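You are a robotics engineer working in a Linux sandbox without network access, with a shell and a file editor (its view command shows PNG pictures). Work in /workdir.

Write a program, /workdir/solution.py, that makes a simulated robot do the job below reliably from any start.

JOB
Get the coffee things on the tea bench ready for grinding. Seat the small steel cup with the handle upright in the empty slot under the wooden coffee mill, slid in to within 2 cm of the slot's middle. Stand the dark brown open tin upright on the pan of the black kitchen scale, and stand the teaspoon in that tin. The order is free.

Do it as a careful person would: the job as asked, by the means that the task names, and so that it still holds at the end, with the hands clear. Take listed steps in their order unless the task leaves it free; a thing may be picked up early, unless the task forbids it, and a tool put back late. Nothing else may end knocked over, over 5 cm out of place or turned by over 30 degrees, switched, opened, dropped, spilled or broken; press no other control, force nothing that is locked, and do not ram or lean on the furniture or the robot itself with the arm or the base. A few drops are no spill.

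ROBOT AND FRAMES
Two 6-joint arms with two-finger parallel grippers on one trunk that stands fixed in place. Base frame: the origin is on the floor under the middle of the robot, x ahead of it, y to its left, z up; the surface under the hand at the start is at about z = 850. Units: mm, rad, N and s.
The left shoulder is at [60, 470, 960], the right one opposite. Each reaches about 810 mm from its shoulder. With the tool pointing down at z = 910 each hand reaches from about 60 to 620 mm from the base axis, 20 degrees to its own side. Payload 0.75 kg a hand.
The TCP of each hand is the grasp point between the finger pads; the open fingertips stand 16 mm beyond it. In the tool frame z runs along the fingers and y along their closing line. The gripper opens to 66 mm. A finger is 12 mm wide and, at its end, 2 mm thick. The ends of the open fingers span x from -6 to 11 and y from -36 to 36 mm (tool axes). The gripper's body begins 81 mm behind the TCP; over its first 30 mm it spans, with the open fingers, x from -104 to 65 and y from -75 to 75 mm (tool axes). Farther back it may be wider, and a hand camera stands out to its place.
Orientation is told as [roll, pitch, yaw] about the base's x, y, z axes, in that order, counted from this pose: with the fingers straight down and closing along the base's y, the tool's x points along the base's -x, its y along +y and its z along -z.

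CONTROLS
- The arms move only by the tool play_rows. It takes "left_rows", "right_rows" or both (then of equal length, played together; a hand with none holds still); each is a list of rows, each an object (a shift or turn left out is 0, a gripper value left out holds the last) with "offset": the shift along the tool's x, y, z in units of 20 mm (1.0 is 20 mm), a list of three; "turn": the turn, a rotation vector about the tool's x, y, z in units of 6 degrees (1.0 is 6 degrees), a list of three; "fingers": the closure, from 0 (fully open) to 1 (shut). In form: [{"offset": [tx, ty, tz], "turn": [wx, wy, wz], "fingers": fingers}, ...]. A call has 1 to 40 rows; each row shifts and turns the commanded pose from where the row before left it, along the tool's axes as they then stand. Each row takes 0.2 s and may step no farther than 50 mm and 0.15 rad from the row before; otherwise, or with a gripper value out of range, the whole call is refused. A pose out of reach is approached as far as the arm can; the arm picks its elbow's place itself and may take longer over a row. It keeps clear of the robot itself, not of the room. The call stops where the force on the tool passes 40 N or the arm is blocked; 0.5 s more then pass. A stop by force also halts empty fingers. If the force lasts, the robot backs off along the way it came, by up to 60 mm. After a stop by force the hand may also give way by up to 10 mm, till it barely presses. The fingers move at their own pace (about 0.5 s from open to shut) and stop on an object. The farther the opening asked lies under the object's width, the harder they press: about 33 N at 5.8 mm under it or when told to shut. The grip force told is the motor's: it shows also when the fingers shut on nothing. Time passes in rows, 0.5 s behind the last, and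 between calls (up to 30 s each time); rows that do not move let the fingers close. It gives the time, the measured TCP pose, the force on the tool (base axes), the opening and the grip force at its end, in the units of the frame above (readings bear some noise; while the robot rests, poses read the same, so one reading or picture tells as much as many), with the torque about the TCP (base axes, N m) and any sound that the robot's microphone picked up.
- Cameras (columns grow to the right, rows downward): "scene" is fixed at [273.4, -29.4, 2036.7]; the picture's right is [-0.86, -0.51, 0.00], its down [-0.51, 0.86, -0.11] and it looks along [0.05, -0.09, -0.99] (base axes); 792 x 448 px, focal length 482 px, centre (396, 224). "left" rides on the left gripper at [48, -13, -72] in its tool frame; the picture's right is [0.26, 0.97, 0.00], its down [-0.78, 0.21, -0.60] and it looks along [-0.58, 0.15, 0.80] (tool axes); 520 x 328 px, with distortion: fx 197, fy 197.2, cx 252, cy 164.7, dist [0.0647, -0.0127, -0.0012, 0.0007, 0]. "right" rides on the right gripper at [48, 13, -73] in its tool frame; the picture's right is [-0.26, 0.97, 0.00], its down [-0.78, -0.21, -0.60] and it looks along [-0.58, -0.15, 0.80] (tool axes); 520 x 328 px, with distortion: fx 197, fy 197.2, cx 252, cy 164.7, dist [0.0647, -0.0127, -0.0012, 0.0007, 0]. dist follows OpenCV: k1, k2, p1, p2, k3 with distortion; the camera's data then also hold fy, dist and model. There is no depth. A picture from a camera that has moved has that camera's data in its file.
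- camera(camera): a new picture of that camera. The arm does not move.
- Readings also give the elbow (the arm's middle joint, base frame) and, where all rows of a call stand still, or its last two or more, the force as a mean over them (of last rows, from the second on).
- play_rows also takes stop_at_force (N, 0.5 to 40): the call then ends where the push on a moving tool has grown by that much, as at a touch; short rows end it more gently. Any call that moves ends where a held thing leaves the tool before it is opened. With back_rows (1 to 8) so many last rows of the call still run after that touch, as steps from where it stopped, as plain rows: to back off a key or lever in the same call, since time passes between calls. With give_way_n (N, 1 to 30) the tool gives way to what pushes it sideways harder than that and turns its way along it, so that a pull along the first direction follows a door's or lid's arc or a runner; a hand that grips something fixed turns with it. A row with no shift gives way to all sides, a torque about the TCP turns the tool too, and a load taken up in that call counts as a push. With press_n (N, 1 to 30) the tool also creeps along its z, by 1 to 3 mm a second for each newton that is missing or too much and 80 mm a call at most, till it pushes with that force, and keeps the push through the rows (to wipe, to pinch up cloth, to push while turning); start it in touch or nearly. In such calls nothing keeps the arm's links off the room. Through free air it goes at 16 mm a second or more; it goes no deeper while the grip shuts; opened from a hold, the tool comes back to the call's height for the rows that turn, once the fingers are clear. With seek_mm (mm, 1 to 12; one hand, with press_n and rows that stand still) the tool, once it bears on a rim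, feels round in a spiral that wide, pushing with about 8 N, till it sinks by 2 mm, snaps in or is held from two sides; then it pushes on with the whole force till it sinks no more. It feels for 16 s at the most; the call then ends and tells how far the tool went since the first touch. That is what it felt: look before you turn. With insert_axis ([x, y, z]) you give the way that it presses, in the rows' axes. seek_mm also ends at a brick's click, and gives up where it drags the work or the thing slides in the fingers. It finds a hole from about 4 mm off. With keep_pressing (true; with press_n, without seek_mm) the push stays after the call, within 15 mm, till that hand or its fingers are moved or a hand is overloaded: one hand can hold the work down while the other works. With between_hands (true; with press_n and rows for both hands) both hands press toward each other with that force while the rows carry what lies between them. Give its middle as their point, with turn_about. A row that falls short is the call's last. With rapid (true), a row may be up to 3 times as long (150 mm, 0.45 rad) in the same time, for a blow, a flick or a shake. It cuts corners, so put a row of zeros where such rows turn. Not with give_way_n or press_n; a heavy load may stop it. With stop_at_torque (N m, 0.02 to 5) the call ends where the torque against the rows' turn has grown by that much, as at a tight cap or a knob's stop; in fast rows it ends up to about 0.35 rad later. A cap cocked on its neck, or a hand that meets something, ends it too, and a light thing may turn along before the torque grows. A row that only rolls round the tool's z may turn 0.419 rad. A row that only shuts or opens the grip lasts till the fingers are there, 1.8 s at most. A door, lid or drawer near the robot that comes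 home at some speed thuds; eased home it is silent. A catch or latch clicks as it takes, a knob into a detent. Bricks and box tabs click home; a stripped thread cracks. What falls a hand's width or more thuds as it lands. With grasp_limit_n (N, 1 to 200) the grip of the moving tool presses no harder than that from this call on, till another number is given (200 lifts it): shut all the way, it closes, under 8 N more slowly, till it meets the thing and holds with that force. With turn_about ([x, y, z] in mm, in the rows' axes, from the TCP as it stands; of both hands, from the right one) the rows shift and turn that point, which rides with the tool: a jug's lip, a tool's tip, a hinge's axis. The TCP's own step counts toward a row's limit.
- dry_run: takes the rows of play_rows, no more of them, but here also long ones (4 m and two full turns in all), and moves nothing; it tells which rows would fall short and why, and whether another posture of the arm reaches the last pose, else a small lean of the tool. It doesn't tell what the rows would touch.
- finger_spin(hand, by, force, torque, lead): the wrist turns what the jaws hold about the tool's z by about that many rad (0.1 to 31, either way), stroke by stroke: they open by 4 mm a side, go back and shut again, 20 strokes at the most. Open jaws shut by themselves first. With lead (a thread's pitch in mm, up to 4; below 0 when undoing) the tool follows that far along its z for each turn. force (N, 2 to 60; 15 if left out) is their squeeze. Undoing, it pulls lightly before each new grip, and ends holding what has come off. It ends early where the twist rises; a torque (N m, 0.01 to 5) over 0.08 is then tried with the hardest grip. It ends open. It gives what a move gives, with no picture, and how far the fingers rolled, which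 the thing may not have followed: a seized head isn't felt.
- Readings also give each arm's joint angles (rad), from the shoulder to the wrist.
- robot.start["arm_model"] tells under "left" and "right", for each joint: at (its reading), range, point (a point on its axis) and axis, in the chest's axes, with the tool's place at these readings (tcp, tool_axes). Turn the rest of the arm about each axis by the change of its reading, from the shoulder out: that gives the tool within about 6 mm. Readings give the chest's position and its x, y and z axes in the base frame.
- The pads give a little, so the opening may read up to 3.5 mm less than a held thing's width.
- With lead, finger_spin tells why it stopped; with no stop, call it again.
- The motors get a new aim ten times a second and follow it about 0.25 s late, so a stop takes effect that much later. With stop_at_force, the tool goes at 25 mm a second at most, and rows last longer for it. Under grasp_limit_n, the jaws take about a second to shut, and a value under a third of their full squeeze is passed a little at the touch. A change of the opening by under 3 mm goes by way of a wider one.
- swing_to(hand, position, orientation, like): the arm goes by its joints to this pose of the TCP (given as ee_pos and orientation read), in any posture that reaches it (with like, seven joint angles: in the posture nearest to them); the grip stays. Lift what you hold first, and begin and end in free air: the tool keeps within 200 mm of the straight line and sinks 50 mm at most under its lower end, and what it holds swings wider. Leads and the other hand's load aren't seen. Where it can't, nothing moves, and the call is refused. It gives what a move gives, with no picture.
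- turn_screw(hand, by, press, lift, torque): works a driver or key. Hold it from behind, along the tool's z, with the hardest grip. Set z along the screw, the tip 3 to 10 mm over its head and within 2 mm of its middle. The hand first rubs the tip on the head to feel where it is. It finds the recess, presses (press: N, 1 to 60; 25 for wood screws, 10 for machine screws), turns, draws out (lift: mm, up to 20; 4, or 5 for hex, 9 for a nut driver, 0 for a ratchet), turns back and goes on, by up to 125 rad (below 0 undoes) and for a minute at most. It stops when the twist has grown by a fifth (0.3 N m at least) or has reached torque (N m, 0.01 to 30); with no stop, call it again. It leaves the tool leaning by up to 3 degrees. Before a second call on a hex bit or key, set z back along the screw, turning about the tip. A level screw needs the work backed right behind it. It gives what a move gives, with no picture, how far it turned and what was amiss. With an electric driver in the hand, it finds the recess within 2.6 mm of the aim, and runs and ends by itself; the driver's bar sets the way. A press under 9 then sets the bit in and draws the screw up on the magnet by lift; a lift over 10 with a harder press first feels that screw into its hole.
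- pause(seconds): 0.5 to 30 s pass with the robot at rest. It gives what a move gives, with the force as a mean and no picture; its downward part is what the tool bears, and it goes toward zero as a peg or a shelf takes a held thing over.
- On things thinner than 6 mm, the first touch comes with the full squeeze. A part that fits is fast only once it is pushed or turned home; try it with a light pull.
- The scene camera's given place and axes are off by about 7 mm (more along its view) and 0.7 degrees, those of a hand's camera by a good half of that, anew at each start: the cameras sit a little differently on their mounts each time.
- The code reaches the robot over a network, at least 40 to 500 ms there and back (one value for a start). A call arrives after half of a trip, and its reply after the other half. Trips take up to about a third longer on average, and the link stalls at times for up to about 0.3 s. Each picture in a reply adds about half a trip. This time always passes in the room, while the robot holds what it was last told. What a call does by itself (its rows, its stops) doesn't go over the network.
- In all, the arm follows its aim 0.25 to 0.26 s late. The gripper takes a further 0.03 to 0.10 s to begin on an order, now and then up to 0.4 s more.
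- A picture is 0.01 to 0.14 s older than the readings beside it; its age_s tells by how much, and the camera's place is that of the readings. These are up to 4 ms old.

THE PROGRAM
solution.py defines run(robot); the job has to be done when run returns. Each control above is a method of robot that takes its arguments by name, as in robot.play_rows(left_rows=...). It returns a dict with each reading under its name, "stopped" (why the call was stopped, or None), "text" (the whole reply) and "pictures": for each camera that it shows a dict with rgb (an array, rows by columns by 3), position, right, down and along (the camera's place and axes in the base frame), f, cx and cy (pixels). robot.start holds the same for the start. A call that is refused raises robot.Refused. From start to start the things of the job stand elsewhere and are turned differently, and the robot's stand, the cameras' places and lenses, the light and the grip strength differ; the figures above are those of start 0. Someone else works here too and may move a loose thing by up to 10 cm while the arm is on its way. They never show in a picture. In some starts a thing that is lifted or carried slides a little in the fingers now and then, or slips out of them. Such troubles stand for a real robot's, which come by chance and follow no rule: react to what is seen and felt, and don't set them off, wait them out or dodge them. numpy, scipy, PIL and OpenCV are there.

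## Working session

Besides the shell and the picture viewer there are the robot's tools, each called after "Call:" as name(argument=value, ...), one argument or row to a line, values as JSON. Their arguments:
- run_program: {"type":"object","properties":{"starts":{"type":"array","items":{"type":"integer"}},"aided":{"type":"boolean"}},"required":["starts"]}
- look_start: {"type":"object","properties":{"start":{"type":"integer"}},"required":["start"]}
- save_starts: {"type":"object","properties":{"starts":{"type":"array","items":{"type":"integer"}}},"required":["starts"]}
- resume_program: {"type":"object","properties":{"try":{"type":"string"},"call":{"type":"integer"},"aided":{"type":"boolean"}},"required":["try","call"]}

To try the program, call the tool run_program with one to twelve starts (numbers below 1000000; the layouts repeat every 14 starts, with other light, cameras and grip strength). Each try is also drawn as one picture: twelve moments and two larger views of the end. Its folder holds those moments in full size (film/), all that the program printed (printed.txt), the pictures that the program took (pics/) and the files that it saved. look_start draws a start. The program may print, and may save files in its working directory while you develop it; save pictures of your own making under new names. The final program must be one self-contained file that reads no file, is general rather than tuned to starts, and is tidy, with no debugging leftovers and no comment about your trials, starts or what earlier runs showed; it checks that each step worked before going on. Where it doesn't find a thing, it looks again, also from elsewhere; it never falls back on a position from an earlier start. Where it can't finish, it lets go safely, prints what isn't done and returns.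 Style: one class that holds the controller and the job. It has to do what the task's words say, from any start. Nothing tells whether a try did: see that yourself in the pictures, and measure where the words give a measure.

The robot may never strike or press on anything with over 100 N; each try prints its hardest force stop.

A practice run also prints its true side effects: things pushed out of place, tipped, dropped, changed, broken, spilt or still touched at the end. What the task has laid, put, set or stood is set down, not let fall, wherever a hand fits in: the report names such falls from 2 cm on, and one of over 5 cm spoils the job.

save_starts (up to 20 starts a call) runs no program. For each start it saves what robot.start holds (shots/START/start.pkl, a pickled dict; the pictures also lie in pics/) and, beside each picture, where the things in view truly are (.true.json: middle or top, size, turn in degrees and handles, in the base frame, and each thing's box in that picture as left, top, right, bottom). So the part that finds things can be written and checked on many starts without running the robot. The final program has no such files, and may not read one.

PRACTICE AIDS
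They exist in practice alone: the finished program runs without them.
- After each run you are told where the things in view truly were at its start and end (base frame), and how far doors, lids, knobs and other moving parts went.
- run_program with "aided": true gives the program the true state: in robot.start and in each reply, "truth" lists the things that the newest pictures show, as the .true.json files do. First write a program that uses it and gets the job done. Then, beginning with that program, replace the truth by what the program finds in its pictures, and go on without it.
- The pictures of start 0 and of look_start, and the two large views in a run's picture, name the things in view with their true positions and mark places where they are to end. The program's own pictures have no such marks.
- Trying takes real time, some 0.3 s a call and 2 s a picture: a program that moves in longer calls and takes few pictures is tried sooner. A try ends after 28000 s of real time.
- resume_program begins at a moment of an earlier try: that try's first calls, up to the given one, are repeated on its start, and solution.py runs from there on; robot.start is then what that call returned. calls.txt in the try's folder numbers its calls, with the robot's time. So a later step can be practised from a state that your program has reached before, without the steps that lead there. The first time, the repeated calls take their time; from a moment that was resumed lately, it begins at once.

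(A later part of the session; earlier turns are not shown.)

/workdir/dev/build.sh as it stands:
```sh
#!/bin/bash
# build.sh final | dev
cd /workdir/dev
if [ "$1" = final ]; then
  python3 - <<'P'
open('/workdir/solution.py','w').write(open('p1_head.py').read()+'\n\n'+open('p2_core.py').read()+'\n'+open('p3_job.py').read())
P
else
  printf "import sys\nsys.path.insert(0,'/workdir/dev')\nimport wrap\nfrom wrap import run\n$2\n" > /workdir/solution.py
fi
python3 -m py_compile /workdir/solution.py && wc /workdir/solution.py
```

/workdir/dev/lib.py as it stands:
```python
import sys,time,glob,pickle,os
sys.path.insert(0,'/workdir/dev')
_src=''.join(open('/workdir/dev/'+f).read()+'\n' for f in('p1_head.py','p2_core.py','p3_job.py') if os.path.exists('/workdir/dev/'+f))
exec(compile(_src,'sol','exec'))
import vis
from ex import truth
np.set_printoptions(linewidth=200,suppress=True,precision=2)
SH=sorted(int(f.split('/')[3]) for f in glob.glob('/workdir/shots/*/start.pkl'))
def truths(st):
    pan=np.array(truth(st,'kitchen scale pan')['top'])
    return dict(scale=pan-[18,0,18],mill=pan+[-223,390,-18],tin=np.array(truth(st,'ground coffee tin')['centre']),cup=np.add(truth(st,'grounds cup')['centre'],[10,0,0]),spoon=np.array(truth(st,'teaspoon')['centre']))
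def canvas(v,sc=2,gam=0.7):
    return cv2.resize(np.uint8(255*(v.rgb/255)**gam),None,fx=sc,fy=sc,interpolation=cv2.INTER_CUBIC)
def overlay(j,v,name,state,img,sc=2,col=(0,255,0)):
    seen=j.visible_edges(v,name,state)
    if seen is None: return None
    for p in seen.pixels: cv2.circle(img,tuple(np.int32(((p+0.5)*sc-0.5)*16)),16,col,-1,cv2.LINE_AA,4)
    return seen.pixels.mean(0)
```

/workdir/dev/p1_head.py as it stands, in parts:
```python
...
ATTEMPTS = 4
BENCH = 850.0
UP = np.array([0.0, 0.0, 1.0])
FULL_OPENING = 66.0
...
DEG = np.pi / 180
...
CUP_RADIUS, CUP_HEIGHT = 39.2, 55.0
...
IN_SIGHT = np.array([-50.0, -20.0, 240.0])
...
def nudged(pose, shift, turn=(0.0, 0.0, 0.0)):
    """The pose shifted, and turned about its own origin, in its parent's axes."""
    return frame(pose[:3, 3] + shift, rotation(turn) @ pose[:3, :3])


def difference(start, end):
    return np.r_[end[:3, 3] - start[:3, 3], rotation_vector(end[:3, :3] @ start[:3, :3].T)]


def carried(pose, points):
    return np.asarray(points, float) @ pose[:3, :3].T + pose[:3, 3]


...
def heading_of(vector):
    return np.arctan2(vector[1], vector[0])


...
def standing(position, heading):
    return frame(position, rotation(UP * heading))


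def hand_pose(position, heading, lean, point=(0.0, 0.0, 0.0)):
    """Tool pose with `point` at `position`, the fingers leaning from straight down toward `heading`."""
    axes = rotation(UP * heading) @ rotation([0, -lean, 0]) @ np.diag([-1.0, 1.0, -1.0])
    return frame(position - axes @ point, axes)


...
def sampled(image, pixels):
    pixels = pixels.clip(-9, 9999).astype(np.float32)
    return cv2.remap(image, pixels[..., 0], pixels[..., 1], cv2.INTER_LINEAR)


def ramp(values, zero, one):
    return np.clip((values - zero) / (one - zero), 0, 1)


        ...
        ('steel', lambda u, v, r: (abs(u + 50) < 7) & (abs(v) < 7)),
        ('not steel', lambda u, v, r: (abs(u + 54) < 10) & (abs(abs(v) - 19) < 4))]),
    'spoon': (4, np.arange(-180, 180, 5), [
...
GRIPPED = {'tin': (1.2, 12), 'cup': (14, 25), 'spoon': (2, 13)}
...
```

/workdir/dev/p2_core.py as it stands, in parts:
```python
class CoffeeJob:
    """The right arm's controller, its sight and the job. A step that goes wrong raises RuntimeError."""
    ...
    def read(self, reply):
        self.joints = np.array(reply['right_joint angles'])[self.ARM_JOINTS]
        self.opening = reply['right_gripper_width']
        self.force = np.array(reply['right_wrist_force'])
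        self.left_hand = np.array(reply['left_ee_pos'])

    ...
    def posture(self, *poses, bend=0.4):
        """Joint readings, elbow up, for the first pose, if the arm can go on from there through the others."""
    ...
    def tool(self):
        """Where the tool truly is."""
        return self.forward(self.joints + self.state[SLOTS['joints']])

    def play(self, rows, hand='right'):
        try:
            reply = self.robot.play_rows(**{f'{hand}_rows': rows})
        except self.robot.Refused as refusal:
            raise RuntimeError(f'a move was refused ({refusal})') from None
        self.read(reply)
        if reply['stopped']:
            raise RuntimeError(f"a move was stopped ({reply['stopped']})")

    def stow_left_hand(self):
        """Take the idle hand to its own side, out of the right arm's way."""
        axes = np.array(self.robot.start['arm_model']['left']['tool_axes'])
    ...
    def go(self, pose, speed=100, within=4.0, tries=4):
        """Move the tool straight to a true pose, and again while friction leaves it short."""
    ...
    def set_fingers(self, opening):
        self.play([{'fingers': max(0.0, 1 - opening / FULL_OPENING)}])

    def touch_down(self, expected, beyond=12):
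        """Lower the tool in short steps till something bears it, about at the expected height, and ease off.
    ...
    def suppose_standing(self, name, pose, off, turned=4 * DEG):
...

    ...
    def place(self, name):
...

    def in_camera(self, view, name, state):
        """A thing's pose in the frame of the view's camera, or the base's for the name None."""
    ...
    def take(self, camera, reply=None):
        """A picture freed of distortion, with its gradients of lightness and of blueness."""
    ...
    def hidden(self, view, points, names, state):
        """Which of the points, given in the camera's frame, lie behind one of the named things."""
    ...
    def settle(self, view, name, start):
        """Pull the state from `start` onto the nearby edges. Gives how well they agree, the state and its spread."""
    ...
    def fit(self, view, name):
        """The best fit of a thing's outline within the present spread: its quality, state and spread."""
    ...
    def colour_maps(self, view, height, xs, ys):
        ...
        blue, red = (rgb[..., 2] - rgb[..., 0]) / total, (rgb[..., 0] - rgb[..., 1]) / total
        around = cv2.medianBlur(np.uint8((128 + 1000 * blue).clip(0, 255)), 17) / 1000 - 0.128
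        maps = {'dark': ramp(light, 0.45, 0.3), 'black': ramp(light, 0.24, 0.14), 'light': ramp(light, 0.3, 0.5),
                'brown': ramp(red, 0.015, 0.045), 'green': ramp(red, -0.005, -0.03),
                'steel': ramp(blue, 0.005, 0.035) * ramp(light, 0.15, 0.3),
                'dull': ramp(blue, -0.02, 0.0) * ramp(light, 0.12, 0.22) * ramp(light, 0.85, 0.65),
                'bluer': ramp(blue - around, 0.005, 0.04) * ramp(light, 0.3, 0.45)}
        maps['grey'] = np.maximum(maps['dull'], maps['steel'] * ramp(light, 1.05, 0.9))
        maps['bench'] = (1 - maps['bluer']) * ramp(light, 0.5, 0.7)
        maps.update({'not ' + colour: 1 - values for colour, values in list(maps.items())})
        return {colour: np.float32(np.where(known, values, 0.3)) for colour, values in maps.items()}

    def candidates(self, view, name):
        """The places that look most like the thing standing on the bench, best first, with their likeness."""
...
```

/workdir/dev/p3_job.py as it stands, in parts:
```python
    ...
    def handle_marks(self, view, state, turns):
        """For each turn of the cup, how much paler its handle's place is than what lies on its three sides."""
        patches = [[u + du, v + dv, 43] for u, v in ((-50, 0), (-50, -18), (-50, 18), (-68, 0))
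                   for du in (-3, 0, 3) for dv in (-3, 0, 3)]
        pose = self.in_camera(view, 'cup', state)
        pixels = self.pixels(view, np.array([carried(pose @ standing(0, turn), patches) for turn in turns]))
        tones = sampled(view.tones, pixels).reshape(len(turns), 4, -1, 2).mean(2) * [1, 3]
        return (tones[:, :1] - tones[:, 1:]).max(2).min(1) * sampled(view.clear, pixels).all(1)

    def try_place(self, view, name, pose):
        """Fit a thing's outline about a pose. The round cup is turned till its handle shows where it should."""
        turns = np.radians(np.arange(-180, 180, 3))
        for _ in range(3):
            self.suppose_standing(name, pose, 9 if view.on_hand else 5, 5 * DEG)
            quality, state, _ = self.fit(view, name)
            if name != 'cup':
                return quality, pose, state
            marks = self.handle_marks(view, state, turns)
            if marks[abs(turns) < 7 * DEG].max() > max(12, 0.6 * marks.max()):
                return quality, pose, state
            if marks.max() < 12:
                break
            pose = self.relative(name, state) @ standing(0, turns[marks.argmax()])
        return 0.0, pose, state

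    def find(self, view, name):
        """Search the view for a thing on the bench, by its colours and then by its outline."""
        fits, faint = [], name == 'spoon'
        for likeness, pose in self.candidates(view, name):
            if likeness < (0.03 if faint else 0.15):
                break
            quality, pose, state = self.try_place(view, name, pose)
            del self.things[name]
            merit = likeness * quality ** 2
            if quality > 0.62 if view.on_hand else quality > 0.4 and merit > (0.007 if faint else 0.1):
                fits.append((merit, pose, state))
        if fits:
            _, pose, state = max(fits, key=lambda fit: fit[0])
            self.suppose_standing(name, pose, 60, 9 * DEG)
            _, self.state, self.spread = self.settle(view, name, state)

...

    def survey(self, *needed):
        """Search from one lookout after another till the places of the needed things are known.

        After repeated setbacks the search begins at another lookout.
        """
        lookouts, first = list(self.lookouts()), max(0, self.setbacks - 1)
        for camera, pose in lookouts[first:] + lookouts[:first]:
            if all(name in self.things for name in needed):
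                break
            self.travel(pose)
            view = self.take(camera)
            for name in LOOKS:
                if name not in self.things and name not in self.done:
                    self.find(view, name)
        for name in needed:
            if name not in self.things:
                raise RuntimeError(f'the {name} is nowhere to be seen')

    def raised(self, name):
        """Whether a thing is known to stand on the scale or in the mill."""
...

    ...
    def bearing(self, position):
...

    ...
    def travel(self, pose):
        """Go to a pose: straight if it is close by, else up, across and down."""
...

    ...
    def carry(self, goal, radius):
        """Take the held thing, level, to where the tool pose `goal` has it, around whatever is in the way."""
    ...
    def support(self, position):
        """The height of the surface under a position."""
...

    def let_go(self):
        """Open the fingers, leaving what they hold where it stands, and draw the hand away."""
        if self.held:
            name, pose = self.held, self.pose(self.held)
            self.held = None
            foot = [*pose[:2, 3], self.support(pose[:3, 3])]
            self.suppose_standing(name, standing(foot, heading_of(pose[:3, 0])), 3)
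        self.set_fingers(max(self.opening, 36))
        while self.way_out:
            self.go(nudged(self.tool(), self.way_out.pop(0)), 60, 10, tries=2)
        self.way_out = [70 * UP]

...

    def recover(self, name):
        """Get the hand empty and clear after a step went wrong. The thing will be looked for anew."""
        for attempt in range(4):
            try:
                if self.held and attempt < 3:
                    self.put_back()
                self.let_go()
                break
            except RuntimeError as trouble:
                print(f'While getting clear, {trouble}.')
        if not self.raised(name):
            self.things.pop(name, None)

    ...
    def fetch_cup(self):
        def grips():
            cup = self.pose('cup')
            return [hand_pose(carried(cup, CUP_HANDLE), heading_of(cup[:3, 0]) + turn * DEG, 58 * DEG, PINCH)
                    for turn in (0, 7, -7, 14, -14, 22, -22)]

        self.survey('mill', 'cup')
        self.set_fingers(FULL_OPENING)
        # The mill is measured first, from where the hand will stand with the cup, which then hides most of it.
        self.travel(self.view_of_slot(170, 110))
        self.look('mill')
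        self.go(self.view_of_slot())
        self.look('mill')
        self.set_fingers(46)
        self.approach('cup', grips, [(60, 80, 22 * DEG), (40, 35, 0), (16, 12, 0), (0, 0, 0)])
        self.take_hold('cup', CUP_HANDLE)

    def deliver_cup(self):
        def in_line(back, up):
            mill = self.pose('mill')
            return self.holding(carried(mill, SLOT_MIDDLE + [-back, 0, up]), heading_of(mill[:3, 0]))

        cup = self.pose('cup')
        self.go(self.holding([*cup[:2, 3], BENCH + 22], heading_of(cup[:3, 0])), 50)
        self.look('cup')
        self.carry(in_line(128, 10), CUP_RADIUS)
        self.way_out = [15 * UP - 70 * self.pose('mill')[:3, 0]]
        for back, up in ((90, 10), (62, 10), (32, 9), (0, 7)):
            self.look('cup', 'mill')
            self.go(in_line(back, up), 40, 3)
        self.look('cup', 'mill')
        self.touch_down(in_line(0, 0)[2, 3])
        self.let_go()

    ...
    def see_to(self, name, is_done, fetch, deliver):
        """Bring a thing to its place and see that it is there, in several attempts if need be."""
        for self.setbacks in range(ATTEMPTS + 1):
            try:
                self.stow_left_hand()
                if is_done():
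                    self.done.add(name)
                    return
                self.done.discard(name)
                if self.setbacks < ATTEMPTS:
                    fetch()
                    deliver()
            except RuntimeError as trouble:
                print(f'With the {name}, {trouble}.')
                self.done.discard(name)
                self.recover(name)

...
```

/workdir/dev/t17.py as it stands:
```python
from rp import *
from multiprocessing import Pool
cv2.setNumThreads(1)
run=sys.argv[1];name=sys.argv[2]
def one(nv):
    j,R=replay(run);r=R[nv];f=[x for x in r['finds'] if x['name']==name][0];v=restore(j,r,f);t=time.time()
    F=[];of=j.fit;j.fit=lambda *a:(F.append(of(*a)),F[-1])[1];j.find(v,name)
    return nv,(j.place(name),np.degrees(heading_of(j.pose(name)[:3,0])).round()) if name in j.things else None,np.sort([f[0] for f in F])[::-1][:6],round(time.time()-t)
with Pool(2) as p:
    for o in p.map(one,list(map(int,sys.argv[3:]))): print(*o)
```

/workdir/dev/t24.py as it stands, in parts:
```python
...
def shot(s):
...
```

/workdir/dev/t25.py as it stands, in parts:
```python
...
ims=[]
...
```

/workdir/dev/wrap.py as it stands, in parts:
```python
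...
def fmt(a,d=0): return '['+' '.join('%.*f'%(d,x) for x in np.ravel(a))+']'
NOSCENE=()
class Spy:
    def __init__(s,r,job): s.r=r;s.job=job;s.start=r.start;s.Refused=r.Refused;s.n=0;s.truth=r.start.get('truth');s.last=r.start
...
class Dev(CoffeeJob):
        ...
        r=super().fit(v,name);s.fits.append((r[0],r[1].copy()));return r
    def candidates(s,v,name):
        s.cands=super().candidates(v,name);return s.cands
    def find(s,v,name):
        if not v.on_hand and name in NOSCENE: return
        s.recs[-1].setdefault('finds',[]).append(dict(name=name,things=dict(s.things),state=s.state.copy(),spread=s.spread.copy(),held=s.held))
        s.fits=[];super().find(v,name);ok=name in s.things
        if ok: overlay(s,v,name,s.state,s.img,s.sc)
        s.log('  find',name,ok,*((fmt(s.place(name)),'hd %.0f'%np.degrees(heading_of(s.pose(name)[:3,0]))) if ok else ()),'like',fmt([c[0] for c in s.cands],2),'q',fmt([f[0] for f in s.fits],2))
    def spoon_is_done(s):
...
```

View /tmp/a.png

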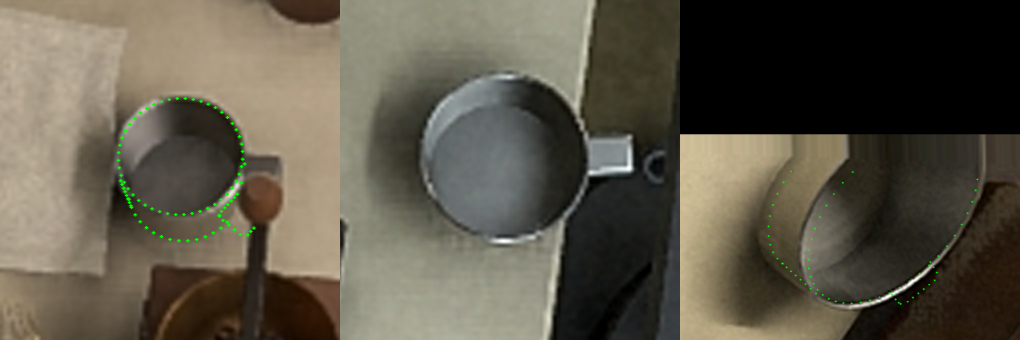

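```bash
cd /workdir/dev; python3 - <<'E'
p=open('p1_head.py').read()
p=p.replace("('not steel', lambda u, v, r: (abs(u + 54)","('not shiny', lambda u, v, r: (abs(u + 54)")
open('p1_head.py','w').write(p)
p=open('p2_core.py').read()
p=p.replace("""        maps['bench'] = (1""","""        maps['shiny'] = maps['steel'] * ramp(light, 0.2, 0.55)
        maps['bench'] = (1""")
p=p.replace("""        self.read(reply)
        if reply['stopped']:
""","""        self.read(reply)
        if self.held and self.opening < GRIPPED[self.held][0]:
            self.leave()
            raise RuntimeError('it slipped out of the fingers')
        if reply['stopped']:
""")
open('p2_core.py','w').write(p)

p=open('p3_job.py').read()
old=p[p.index("    def find(self"):p.index("    def survey(self")]
new='''    def find(self, view, name, candidates):
        """Settle on the candidate that fits best by colours and outline, if any of them fits."""
        fits, faint, known = [], name == 'spoon', self.pose(name) if name in self.things else None
        for likeness, pose in candidates:
            if likeness > (0.03 if faint else 0.15):
                quality, pose, state = self.try_place(view, name, pose)
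                del self.things[name]
                merit = likeness * quality ** 2
                if quality > 0.62 if view.on_hand else quality > 0.4 and merit > (0.007 if faint else 0.1):
                    fits.append((merit, pose, state))
        if fits:
            _, pose, state = max(fits, key=lambda fit: fit[0])
            self.suppose_standing(name, pose, 60, 9 * DEG)
            _, self.state, self.spread = self.settle(view, name, state)
        elif known is not None:
            self.suppose_standing(name, known, 8)

    def overlooking(self, spot):
        """A pose from which the hand's camera looks down on a spot of the bench."""
        poses = [hand_pose(spot, self.bearing(spot), lean * DEG, IN_SIGHT) for lean in (-15, 5, 25)]
        return next((pose for pose in poses if self.posture(pose) is not None), poses[-1])

    def lookouts(self):
        """Cameras to search with, and poses that keep the hand out of their way or carry them over the bench."""
        yield 'scene', hand_pose(np.array([280.0, -490.0, 1120.0]), -15 * DEG, 0)
        yield 'scene', hand_pose(np.array([130.0, -200.0, 1120.0]), 70 * DEG, 0)
        for x, y in ((400, -300), (300, -150), (440, -110), (560, -220), (300, -380), (480, -440), (260, -20)):
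            yield 'right', self.overlooking(np.array([x, y, BENCH]))

'''
p=p.replace(old,new)
p=p.replace("                    self.find(view, name)\n","                    self.find(view, name, self.candidates(view, name))\n")
old=p[p.index("    def let_go(self"):p.index("    def recover(self")]
new='''    def leave(self):
        """From now on take the thing that was held to stand on what is under it."""
        name, pose = self.held, self.pose(self.held)
        self.held = None
        foot = [*pose[:2, 3], self.support(pose[:3, 3])]
        self.suppose_standing(name, standing(foot, heading_of(pose[:3, 0])), 3)

    def let_go(self):
        """Open the fingers and draw the hand away."""
        if self.held:
            self.leave()
        self.set_fingers(max(self.opening, 36))
        while self.way_out:
            self.go(nudged(self.tool(), self.way_out.pop(0)), 60, 10, tries=2)
        self.way_out = [70 * UP]

    def put_back(self):
        """Take the held thing back the way it came and set it down."""
        self.play([{}, {}])
        self.trail = self.trail[:-1] or self.trail
        while len(self.trail) > 1:
            *earlier, pose = self.trail
            (self.go if np.linalg.norm(difference(self.tool(), pose)[3:]) < 1 else self.swing)(pose, 70)
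            self.trail, self.way_out = earlier, [70 * UP]
        first = self.trail[0]
        self.go(nudged(first, 12 * UP), 50)
        self.touch_down(first[2, 3])

'''
p=p.replace(old,new)
p=p.replace("""        self.survey('mill', 'cup')
        self.set_fingers(FULL_OPENING)
""","""        self.survey('mill', 'cup')
        self.set_fingers(FULL_OPENING)
        if self.setbacks % 2 and not self.raised('cup'):
            self.travel(self.overlooking(self.place('cup')))
            self.find(self.take('right'), 'cup', [(1.0, self.pose('cup'))])
""")
p=p.replace("""        for self.setbacks in range(ATTEMPTS + 1):
            try:""","""        for attempt in range(ATTEMPTS + 1):
            self.setbacks = attempt
            try:""").replace("if self.setbacks < ATTEMPTS:","if attempt < ATTEMPTS:")
p=p.replace("self.carry(in_line(128, 10), CUP_RADIUS)","self.carry(in_line(120, 10), CUP_RADIUS)")
open('p3_job.py','w').write(p)

p=open('wrap.py').read()
p=p.replace("def find(s,v,name):","def find(s,v,name,c):").replace("super().find(v,name);","s.cands=c;super().find(v,name,c);")
p=p.replace("    def candidates(s,v,name):\n        s.cands=super().candidates(v,name);return s.cands\n","")
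open('wrap.py','w').write(p)
import re
for f in('t24.py','t25.py','t3.py','t17.py'):
    p=open(f).read();p=re.sub(r"j\.find\(v,('cup'|n|name)\)",r"j.find(v,\1,j.candidates(v,\1))",p);open(f,'w').write(p)
E
export OMP_NUM_THREADS=1 OPENBLAS_NUM_THREADS=1; time python3 t24.py | cut -c1-200
```

```text
scene 120 good 119 merit [0.12 0.18 0.3 ] second/first [0.22 0.51 0.74] hd 5.117306871834188
 wrong ['s134 1 50 0.13']
 none []
hand 66 good 5 merit [0.19 0.21 0.3 ] second/first [0.3  0.37 0.39] hd 1.8088015967554725
 wrong ['23_7:24 25 115 0.11']
 none ['25_38:33', '25_38:34', '25_38:35', '25_38:36', '25_38:37', '25_38:38', '25_38:39', '25_38:61', '25_38:62', '25_38:63', '25_38:64', '25_38:65', '25_38:66', '25_38:67', '25_38:74', '25_38:75', '
real	5m28.158s
user	10m3.090s
sys	0m29.441s
```

```bash
cd /workdir/dev; python3 - <<'E'
p=open('p3_job.py').read()
old=p[p.index("        pose = self.in_camera(view, 'cup', state)\n        pixels"):p.index("    def try_place")]
new='''        pose = self.in_camera(view, 'cup', state)
        points = np.array([carried(pose @ standing(0, turn), patches) for turn in turns])
        pixels = self.pixels(view, points)
        tones = sampled(view.tones, pixels).reshape(len(turns), 4, -1, 2).mean(2) * [1, 3]
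        marks = (tones[:, :1] - tones[:, 1:]).max(2).min(1)
        covered = self.hidden(view, points.reshape(-1, 3), set(self.things) - {'cup'}, state).reshape(len(turns), -1)
        # Where another thing covers the place, the handle may well be there.
        return np.where(covered.mean(1) > 0.15, 20, marks) * sampled(view.clear, pixels).all(1)

'''
p=p.replace(old,new);open('p3_job.py','w').write(p)
p=open('wrap.py').read()
p=p.replace("NOSCENE=()\n","NOSCENE=();TWIST=0\n")
p=p.replace("ok=name in s.things\n","ok=name in s.things\n        if ok and TWIST and name=='cup' and not v.on_hand: s.things['cup']=s.things['cup']@standing(0,TWIST*DEG)\n")
open('wrap.py','w').write(p)
E
cat > t26.py <<'E'
from rp import *
for s in(134,2,105,25):
    st=vis.shot(s);j=CoffeeJob(SimpleNamespace(start=st));v=j.take('scene',st)
    for n in('scale','mill','tin','cup'): j.find(v,n,j.candidates(v,n))
    print(s,'cup' in j.things and (j.place('cup')-j.place('mill')-truths(st)['cup']+truths(st)['mill'],np.degrees(heading_of(j.pose('cup')[:3,0]))))
E
export OMP_NUM_THREADS=1; python3 t26.py; ./build.sh dev "wrap.TWIST=70"
```

```text
134 (array([ -0.25,  -0.08, -27.93]), np.float64(-36.703719861240955))
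2 (array([  1.75,  -4.51, -28.02]), np.float64(2.2728193219551787))
105 (array([  4.01,   0.06, -27.93]), np.float64(0.9051634436995143))
25 (array([  2.47,  -1.15, -28.01]), np.float64(-2.7777049286087614))
 5 10 92 /workdir/solution.py
```

Call:
run_program(
  starts=[38],
  aided=true,
)

```text
start 38: the program ran to its end; ended at 331 s after 215 calls; force stops 0; side effects: none; picture: runs/026_start38/film.png
truly, at the start (base frame, mm): grounds cup middle [319.0, -65.0, 878.0], turned -90.0 degrees; ground coffee tin middle [431.0, -283.0, 892.0], turned 75.0 degrees; kitchen scale pan top [633.0, -320.0, 868.0], turned -90.0 degrees; teaspoon middle [397.0, -197.0, 852.0], turned -172.0 degrees; guest cup middle [575.0, 470.0, 882.0], turned -90.0 degrees; coffee mill crank middle [410.0, 8.0, 1036.0], turned to -0.0 degrees (shut 0.0, open 360.0); tea cup middle [560.0, 310.0, 889.0], turned -90.0 degrees; guest cup middle [575.0, 610.0, 882.0], turned -90.0 degrees; kitchen scale tare button middle [529.0, -375.0, 869.0], slid to -0.0 (shut 0.0, open 2.0); serving tray middle [635.0, 540.0, 859.0], turned -90.0 degrees; wooden saucer middle [685.0, 470.0, 863.0], turned -90.0 degrees; tea cup middle [660.0, 310.0, 889.0], turned -90.0 degrees; kitchen scale middle [615.0, -320.0, 859.0], turned -90.0 degrees; wooden saucer middle [685.0, 610.0, 863.0], turned -90.0 degrees; coffee mill middle [410.0, 70.0, 927.0], turned -90.0 degrees; table cloth middle [595.0, -103.0, 851.0], its own corners [[511.0, -19.0, 851.0], [515.0, -184.0, 852.0], [671.0, -185.0, 851.0], [667.0, -19.0, 853.0]], 100% lying open
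truly, at the end (base frame, mm): grounds cup middle [399.0, 71.0, 890.0], turned -90.0 degrees; coffee mill cup bay top [405.0, 70.0, 862.0], turned -90.0 degrees; ground coffee tin middle [626.0, -317.0, 910.0], turned 65.0 degrees; teaspoon middle [635.0, -313.0, 923.0], turned -162.0 degrees; coffee mill crank middle [410.0, 8.0, 1036.0], turned to 0.0 degrees (shut 0.0, open 360.0); guest cup middle [575.0, 470.0, 882.0], turned -90.0 degrees; coffee mill middle [410.0, 70.0, 927.0], turned -90.0 degrees; tea cup middle [560.0, 310.0, 889.0], turned -90.0 degrees; guest cup middle [575.0, 610.0, 882.0], turned -90.0 degrees; serving tray middle [635.0, 540.0, 859.0], turned -90.0 degrees; wooden saucer middle [685.0, 470.0, 863.0], turned -90.0 degrees; tea cup middle [660.0, 310.0, 889.0], turned -90.0 degrees; bamboo whisk middle [560.0, 55.0, 903.0], turned -90.0 degrees; wooden saucer middle [685.0, 610.0, 863.0], turned -90.0 degrees; matcha bowl middle [580.0, 170.0, 885.0], turned -90.0 degrees
truly, parts that move: coffee mill crank turns from 0 (shut) to 360 (open) degrees: -0 at the start, -0 to -0 on the way, 0 at the end; kitchen scale tare button slides from 0 (shut) to 2 (open) mm: -0 at the start, -0 to -0 on the way, -0 at the end; kettle switch turns from 0 (shut) to 14 (open) degrees: 0 at the start, 0 to 0 on the way, 0 at the end; kettle lid turns from 0 (shut) to 82 (open) degrees: -0 at the start, -0 to -0 on the way, -0 at the end; tea chest top drawer slides from 0 (shut) to 416 (open) mm: 0 at the start, 0 to 0 on the way, 0 at the end
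With the cup, the cup is not where it was.
The coffee things are ready.
```

```bash
cd /workdir/dev; cat build.sh; wc -l p1_head.py p2_core.py p3_job.py wrap.py; cat p1_head.py
```

```text
#!/bin/bash
# build.sh final | dev
cd /workdir/dev
if [ "$1" = final ]; then
  python3 - <<'P'
open('/workdir/solution.py','w').write(open('p1_head.py').read()+'\n\n'+open('p2_core.py').read()+'\n'+open('p3_job.py').read())
P
else
  printf "import sys\nsys.path.insert(0,'/workdir/dev')\nimport wrap\nfrom wrap import run\n$2\n" > /workdir/solution.py
fi
python3 -m py_compile /workdir/solution.py && wc /workdir/solution.py
  285 p1_head.py
  448 p2_core.py
  455 p3_job.py
   79 wrap.py
 1267 total
"""Get the coffee things ready: the tin onto the scale, the cup into the mill, the spoon into the tin.

The things are first found by colour and shape in the scene picture. Their outlines, and those
of the fingers, are then fitted to the edges in each picture of the right hand's camera. One
Kalman filter holds the poses of the things together with the errors of the joints and of both
cameras, so that every move is planned for where the hand truly is. Units: mm and rad.
"""
from types import SimpleNamespace

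import cv2
import numpy as np
from scipy.spatial import ConvexHull

GOALS = {'tin': 'the tin on the scale', 'cup': 'the cup in the mill', 'spoon': 'the spoon in the tin'}
ATTEMPTS = 4

BENCH = 850.0
UP = np.array([0.0, 0.0, 1.0])
FULL_OPENING = 66.0
REACH = 800.0
TRAVEL_HEIGHT = BENCH + 275
LEFT_REST = np.array([300.0, 470.0, BENCH + 310])
RIGHT_REST = np.array([230.0, -40.0, TRAVEL_HEIGHT])
DEG = np.pi / 180

# Shapes. A thing's origin is the middle of its foot. The mill's slot, the cup's handle,
# the scale's display and the spoon's handle all lie toward the thing's own -x.
TIN_RADIUS, TIN_HEIGHT, TIN_FLOOR = 33.5, 85.0, 7.0
CUP_RADIUS, CUP_HEIGHT = 39.2, 55.0
CUP_HANDLE = np.array([-48.0, 0.0, 40.0])
MILL_HALF = np.array([75.0, 75.0])
SLOT_MIDDLE = np.array([-5.0, 0.0, 12.0])
SCALE_HALF = np.array([110.0, 85.0])
PAN_MIDDLE = np.array([18.0, 0.0, 18.0])
SPOON_TIP = np.array([65.0, 0.0, 5.0])

# Points in the tool frame: between the pads, the fingertips' far corner, and one that the camera sees well.
PINCH = np.array([3.0, 0.0, 8.0])
FINGERTIP = np.array([-1.0, 0.0, 16.0])
IN_SIGHT = np.array([-50.0, -20.0, 240.0])

# What an edge looks like toward its marked side: lighter, lighter or bluer, or any change.
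LIGHTER, PALER, ANY = 0, 1, 2


def unit(v):
    return v / np.maximum(np.linalg.norm(v, axis=-1, keepdims=True), 1e-9)


def rotation(vector):
    return cv2.Rodrigues(np.asarray(vector, float))[0]


def rotation_vector(matrix):
    return cv2.Rodrigues(np.ascontiguousarray(matrix, float))[0].ravel()


def frame(position, axes=np.eye(3)):
    pose = np.eye(4)
    pose[:3, :3], pose[:3, 3] = axes, position
    return pose


def nudged(pose, shift, turn=(0.0, 0.0, 0.0)):
    """The pose shifted, and turned about its own origin, in its parent's axes."""
    return frame(pose[:3, 3] + shift, rotation(turn) @ pose[:3, :3])


def difference(start, end):
    return np.r_[end[:3, 3] - start[:3, 3], rotation_vector(end[:3, :3] @ start[:3, :3].T)]


def carried(pose, points):
    return np.asarray(points, float) @ pose[:3, :3].T + pose[:3, 3]


def level(heading):
    return np.array([np.cos(heading), np.sin(heading), 0.0])


def heading_of(vector):
    return np.arctan2(vector[1], vector[0])


def tilt_of(pose):
    return np.arccos(np.clip(pose[2, 2], -1, 1))


def standing(position, heading):
    return frame(position, rotation(UP * heading))


def hand_pose(position, heading, lean, point=(0.0, 0.0, 0.0)):
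    """Tool pose with `point` at `position`, the fingers leaning from straight down toward `heading`."""
    axes = rotation(UP * heading) @ rotation([0, -lean, 0]) @ np.diag([-1.0, 1.0, -1.0])
    return frame(position - axes @ point, axes)


def edges(points, along, toward, kind):
    """Edge samples as rows: point, direction of the edge, direction of its marked side, kind."""
    ones = np.ones((len(points), 1))
    return np.hstack([points, ones * along, ones * toward, ones * kind])


def segment(start, end, toward, kind, count):
    start, end = np.array(start, float), np.array(end, float)
    points = start + (np.arange(count)[:, None] + 0.5) / count * (end - start)
    return edges(points, unit(end - start), np.array(toward, float), kind)


def ring(radius, height, kind, count):
    outward = np.array([level(a) for a in np.arange(count) * 2 * np.pi / count])
    return edges(outward * radius + UP * height, np.cross(UP, outward), outward, kind)


def facing(rows, eye):
    return (rows[:, 6:9] * (eye - rows[:, :3])).sum(1) > 0


def flanks(foot_radius, top_radius, height, eye, kind, count):
    """The two straight outlines of an upright tapered drum."""
    radius = foot_radius + (top_radius - foot_radius) * eye[2] / height
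    distance = np.hypot(eye[0], eye[1])
    if distance < 1.15 * abs(radius):
        return []
    sides = [level(heading_of(eye) + s * np.arccos(radius / distance)) for s in (-1, 1)]
    return [segment(s * foot_radius, s * top_radius + UP * height, s, kind, count) for s in sides]


def slab_outline(low, high, rounding, eye, kind, counts, trim=0.0):
    """The outline of a box with rounded edges."""
    low, high = np.array(low, float) + rounding, np.array(high, float) - rounding
    rows = []
    for k in np.flatnonzero(counts):
        i, j = (k + 1) % 3, (k + 2) % 3
        for si, sj in ((-1, -1), (-1, 1), (1, -1), (1, 1)):
            a = low.copy()
            a[i], a[j] = (high if si > 0 else low)[i], (high if sj > 0 else low)[j]
            if (si * (eye[i] - a[i]) > rounding) == (sj * (eye[j] - a[j]) > rounding):
                continue
            b = a.copy()
            a[k], b[k] = low[k] + trim, high[k] - trim
            out = unit(np.cross(b - a, a - eye))
            out *= np.sign(out[i] * si + out[j] * sj)
            rows.append(segment(a + rounding * out, b + rounding * out, out, kind, counts[k]))
    return rows


def outline(name, eye, opening, held):
    """Edge samples of a thing, as seen from `eye` in the thing's own frame."""
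    if name == 'fingers':
        rows, gap = [], opening / 2
        for s in (-1, 1):
            rows += [segment([8.8, s * (gap + 2.2), 16], [16.9, s * (gap + 19.5), -24], [1, 0, 1], LIGHTER, 14),
                     segment([7.8, s * gap, 16], [0, s * gap, 16], [0, -s, 0], LIGHTER, 6),
                     segment([-1, s * gap, 16], [-22.5, s * (gap + 5.9), -44], [0, -s, 0], LIGHTER, 14)]
    elif name == 'mill':
        rows = slab_outline([-75, -75, 0], [75, 75, 12], 3.5, eye, LIGHTER, (12, 16, 2))
        rows += slab_outline([-66, -66, 91.3], [66, 66, 102.4], 1, eye, ANY, (8, 12, 1))
        hopper = ring(51.6, 155, ANY, 24)
        rows.append(hopper[facing(hopper, eye) | (eye[2] > 175)])
        for s in (-1, 1):
            rows.append(segment([-58, s * 62, 14], [-58, s * 62, 86], [0, s, 0], ANY, 8))
            if eye[0] < -80 and s * eye[1] < 50:
                rows.append(segment([-58, s * 50.5, 14], [-58, s * 50.5, 86], [0, s, 0], LIGHTER, 10))
    elif name == 'scale':
        rows = slab_outline([*-SCALE_HALF, 3], [*SCALE_HALF, 18], 2, eye, LIGHTER, (16, 14, 0), trim=15)
    elif name == 'tin':
        foot, rim = ring(TIN_RADIUS, 0.5, PALER, 40), ring(TIN_RADIUS, TIN_HEIGHT, LIGHTER, 48)
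        lip = ring(TIN_RADIUS - 0.9, TIN_HEIGHT, LIGHTER, 48)
        rows = [foot[facing(foot, eye)], rim[~facing(rim, eye)], lip[facing(lip, eye)]]
        rows += flanks(TIN_RADIUS, TIN_RADIUS, TIN_HEIGHT, eye, PALER, 10)
    elif name == 'cup':
        foot, rim = ring(35.6, 0.5, ANY, 40), ring(CUP_RADIUS, CUP_HEIGHT, ANY, 32)
        rows = [foot[facing(foot, eye)]] + slab_outline([-60, -10, 37], [-39, 10, 43], 1.2, eye, ANY, (4, 6, 2))
        rows += flanks(35.6, CUP_RADIUS, CUP_HEIGHT, eye, ANY, 8)
        from_above = eye[2] - CUP_HEIGHT > 0.15 * np.hypot(eye[0], eye[1])
        rows.append(ring(37.7, CUP_HEIGHT, LIGHTER, 48) if from_above else rim[facing(rim, eye)])
    else:
        kind = ANY if held else PALER
        bowl = ring(1.0, 0.0, kind, 24)
        bowl = bowl[bowl[:, 0] > -0.95]
        rows = [edges(bowl[:, :3] * [20, 12.3, 1] + [45, 0, 6], bowl[:, 3:6] * [20, 12.3, 1], -bowl[:, 6:9], kind),
                segment([-64, -4, 2], [-64, 4, 2], [1, 0, 0], kind, 4)]
        rows += [segment([-62, s * 5, 2], [18, s * 2.2, 5], [0, -s, 0], kind, 18) for s in (-1, 1)]
    return np.vstack(rows)


def block(low, high):
    return ConvexHull([[x, y, z] for x in (low[0], high[0]) for y in (low[1], high[1])
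                       for z in (low[2], high[2])]).equations


def drum(foot_radius, top_radius, foot, top):
    return ConvexHull(np.vstack([ring(foot_radius, foot, 0, 16), ring(top_radius, top, 0, 16)])[:, :3]).equations


def blocked(solid, eye, points):
    """Which of the points a convex solid hides from the eye."""
    speed = (points - eye) @ solid[:, :3].T
    crossing = -(solid[:, :3] @ eye + solid[:, 3]) / np.where(abs(speed) < 1e-9, 1e-9, speed)
    return np.where(speed < 0, crossing, 0).max(1).clip(0) < np.where(speed < 0, 1, crossing).min(1).clip(None, 1)


def sampled(image, pixels):
    pixels = pixels.clip(-9, 9999).astype(np.float32)
    return cv2.remap(image, pixels[..., 0], pixels[..., 1], cv2.INTER_LINEAR)


def ramp(values, zero, one):
    return np.clip((values - zero) / (one - zero), 0, 1)


# The things as convex parts, which hide what lies behind them and have to be kept clear of.
SOLIDS = {
    'mill': [block([-72, -72, 1], [72, 72, 10.5]), block([-56, -60, 12], [56, -52, 91]),
             block([-56, 52, 12], [56, 60, 91]), block([50, -60, 12], [56, 60, 91]),
             block([-64, -64, 93], [64, 64, 101]), drum(18, 49, 102, 153), block([-9, -88, 178], [9, -68, 212])],
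    'scale': [block([-105, -80, 4], [105, 80, 16])],
    'tin': [drum(31.5, 31.5, 2, 83.5)],
    'cup': [drum(34, 37, 2, 53.5), block([-58, -8, 39], [-38, 8, 41])],
    'spoon': [block([-65, -5, 0], [25, 5, 5]), block([25, -12, 1], [65, 12, 7])],
}

# The left finger as convex parts in the tool frame, y counted from its pad.
FINGER_PARTS = [
    np.array([[9, 0, 16], [9, 2.5, 16], [-1.2, 0, 16], [-1.2, 2.5, 16], [20, 26, -38], [20, 0, -38],
              [-25, 6, -50], [-25, 26, -50]]),
    np.array([[x, y, z] for x, z in ((29, -46), (36, -60), (-22, -46), (-22, -66)) for y in (5, 40)]),
]

# Outer points of the hand in the tool frame: rail, block, camera and wrist.
HAND_POINTS = np.array(
    [[x, y, z] for x in (-20, 20) for y in (-75, -40, 40, 75) for z in (-81, -111)]
    + [[x, y, z] for x in (-104, -65) for y in (-22, 22) for z in (-81, -120)]
    + [[65, y, z] for y in (-10, 35) for z in (-70, -111)]
    + [[x, y, z] for x in (-35, 35) for y in (-35, 35) for z in (-150, -200, -250)]
    + [[0, y, -40] for y in (-45, 45)], float)

# How the things look from above: the height of that look, the headings to try, and regions
# (u along the thing, v across, r from its middle) with the colour that each of them has.
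LOOKS = {
    'scale': (18, np.arange(-42, 43, 6), [
        ('dark', lambda u, v, r: (abs(u - 18) < 85) & (abs(v) < 78)),
        ('dark', lambda u, v, r: abs(np.maximum(abs(u) - 110, abs(v) - 85) + 7) < 4),
        ('light', lambda u, v, r: abs(np.maximum(abs(u) - 110, abs(v) - 85) - 12) < 6),
        ('light', lambda u, v, r: (abs(u + 86) < 11) & (abs(v) < 28))]),
    'mill': (102, np.arange(-42, 43, 6), [
        ('brown', lambda u, v, r: (np.maximum(abs(u), abs(v)) < 62) & (r > 64)),
        ('dark', lambda u, v, r: r < 35),
        ('not brown', lambda u, v, r: abs(np.maximum(abs(u), abs(v)) - 82) < 8)]),
    'tin': (TIN_HEIGHT, [0], [
        ('black', lambda u, v, r: r < 26),
        ('not black', lambda u, v, r: abs(r - 41) < 4),
        ('light', lambda u, v, r: abs(r - 46) < 6),
        ('not green', lambda u, v, r: abs(r - 34) < 6)]),
    'cup': (CUP_HEIGHT, np.arange(-180, 180, 10), [
        ('grey', lambda u, v, r: r < 22),
        ('grey', lambda u, v, r: abs(r - 29) < 6),
        ('not grey', lambda u, v, r: (abs(r - 47) < 4) & ((u > 0) | (abs(v) > 14))),
        ('steel', lambda u, v, r: (abs(u + 50) < 7) & (abs(v) < 7)),
        ('not shiny', lambda u, v, r: (abs(u + 54) < 10) & (abs(abs(v) - 19) < 4))]),
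    'spoon': (4, np.arange(-180, 180, 5), [
        ('bluer', lambda u, v, r: np.hypot((u - 45) / 17, v / 10) < 1),
        ('bench', lambda u, v, r: (abs(np.hypot((u - 45) / 28, v / 20) - 1) < 0.15) & (u > 24)),
        ('bluer', lambda u, v, r: (abs(u + 40) < 22) & (abs(v) < 3)),
        ('bluer', lambda u, v, r: (abs(u) < 20) & (abs(v) < 2)),
        ('bench', lambda u, v, r: (abs(u + 22) < 42) & (abs(v - 12) < 3)),
        ('bench', lambda u, v, r: (abs(u + 22) < 42) & (abs(v + 12) < 3))]),
}

# How well an outline has to fit in a hand picture.
FIT = {'mill': 0.58, 'scale': 0.58, 'tin': 0.48, 'cup': 0.57, 'spoon': 0.45}

# The opening that the fingers read when they hold a thing.
GRIPPED = {'tin': (1.2, 12), 'cup': (14, 25), 'spoon': (2, 13)}

# How freely a held thing slides along the tool's axes (mm) and turns about them (degrees).
PLAY = {'tin': (0.8, 0.15, 0.8, 0.6, 1, 0.6), 'cup': (0.5, 0.2, 0.5, 0.5, 1, 0.5),
        'spoon': (0.5, 0.05, 0.3, 0.1, 1, 0.1)}

# The filter's state: six numbers for each of these.
SLOTS = {name: slice(6 * i, 6 * i + 6) for i, name in enumerate(
    ('joints', 'mount', 'scene', 'mill', 'scale', 'tin', 'cup', 'spoon'))}
```

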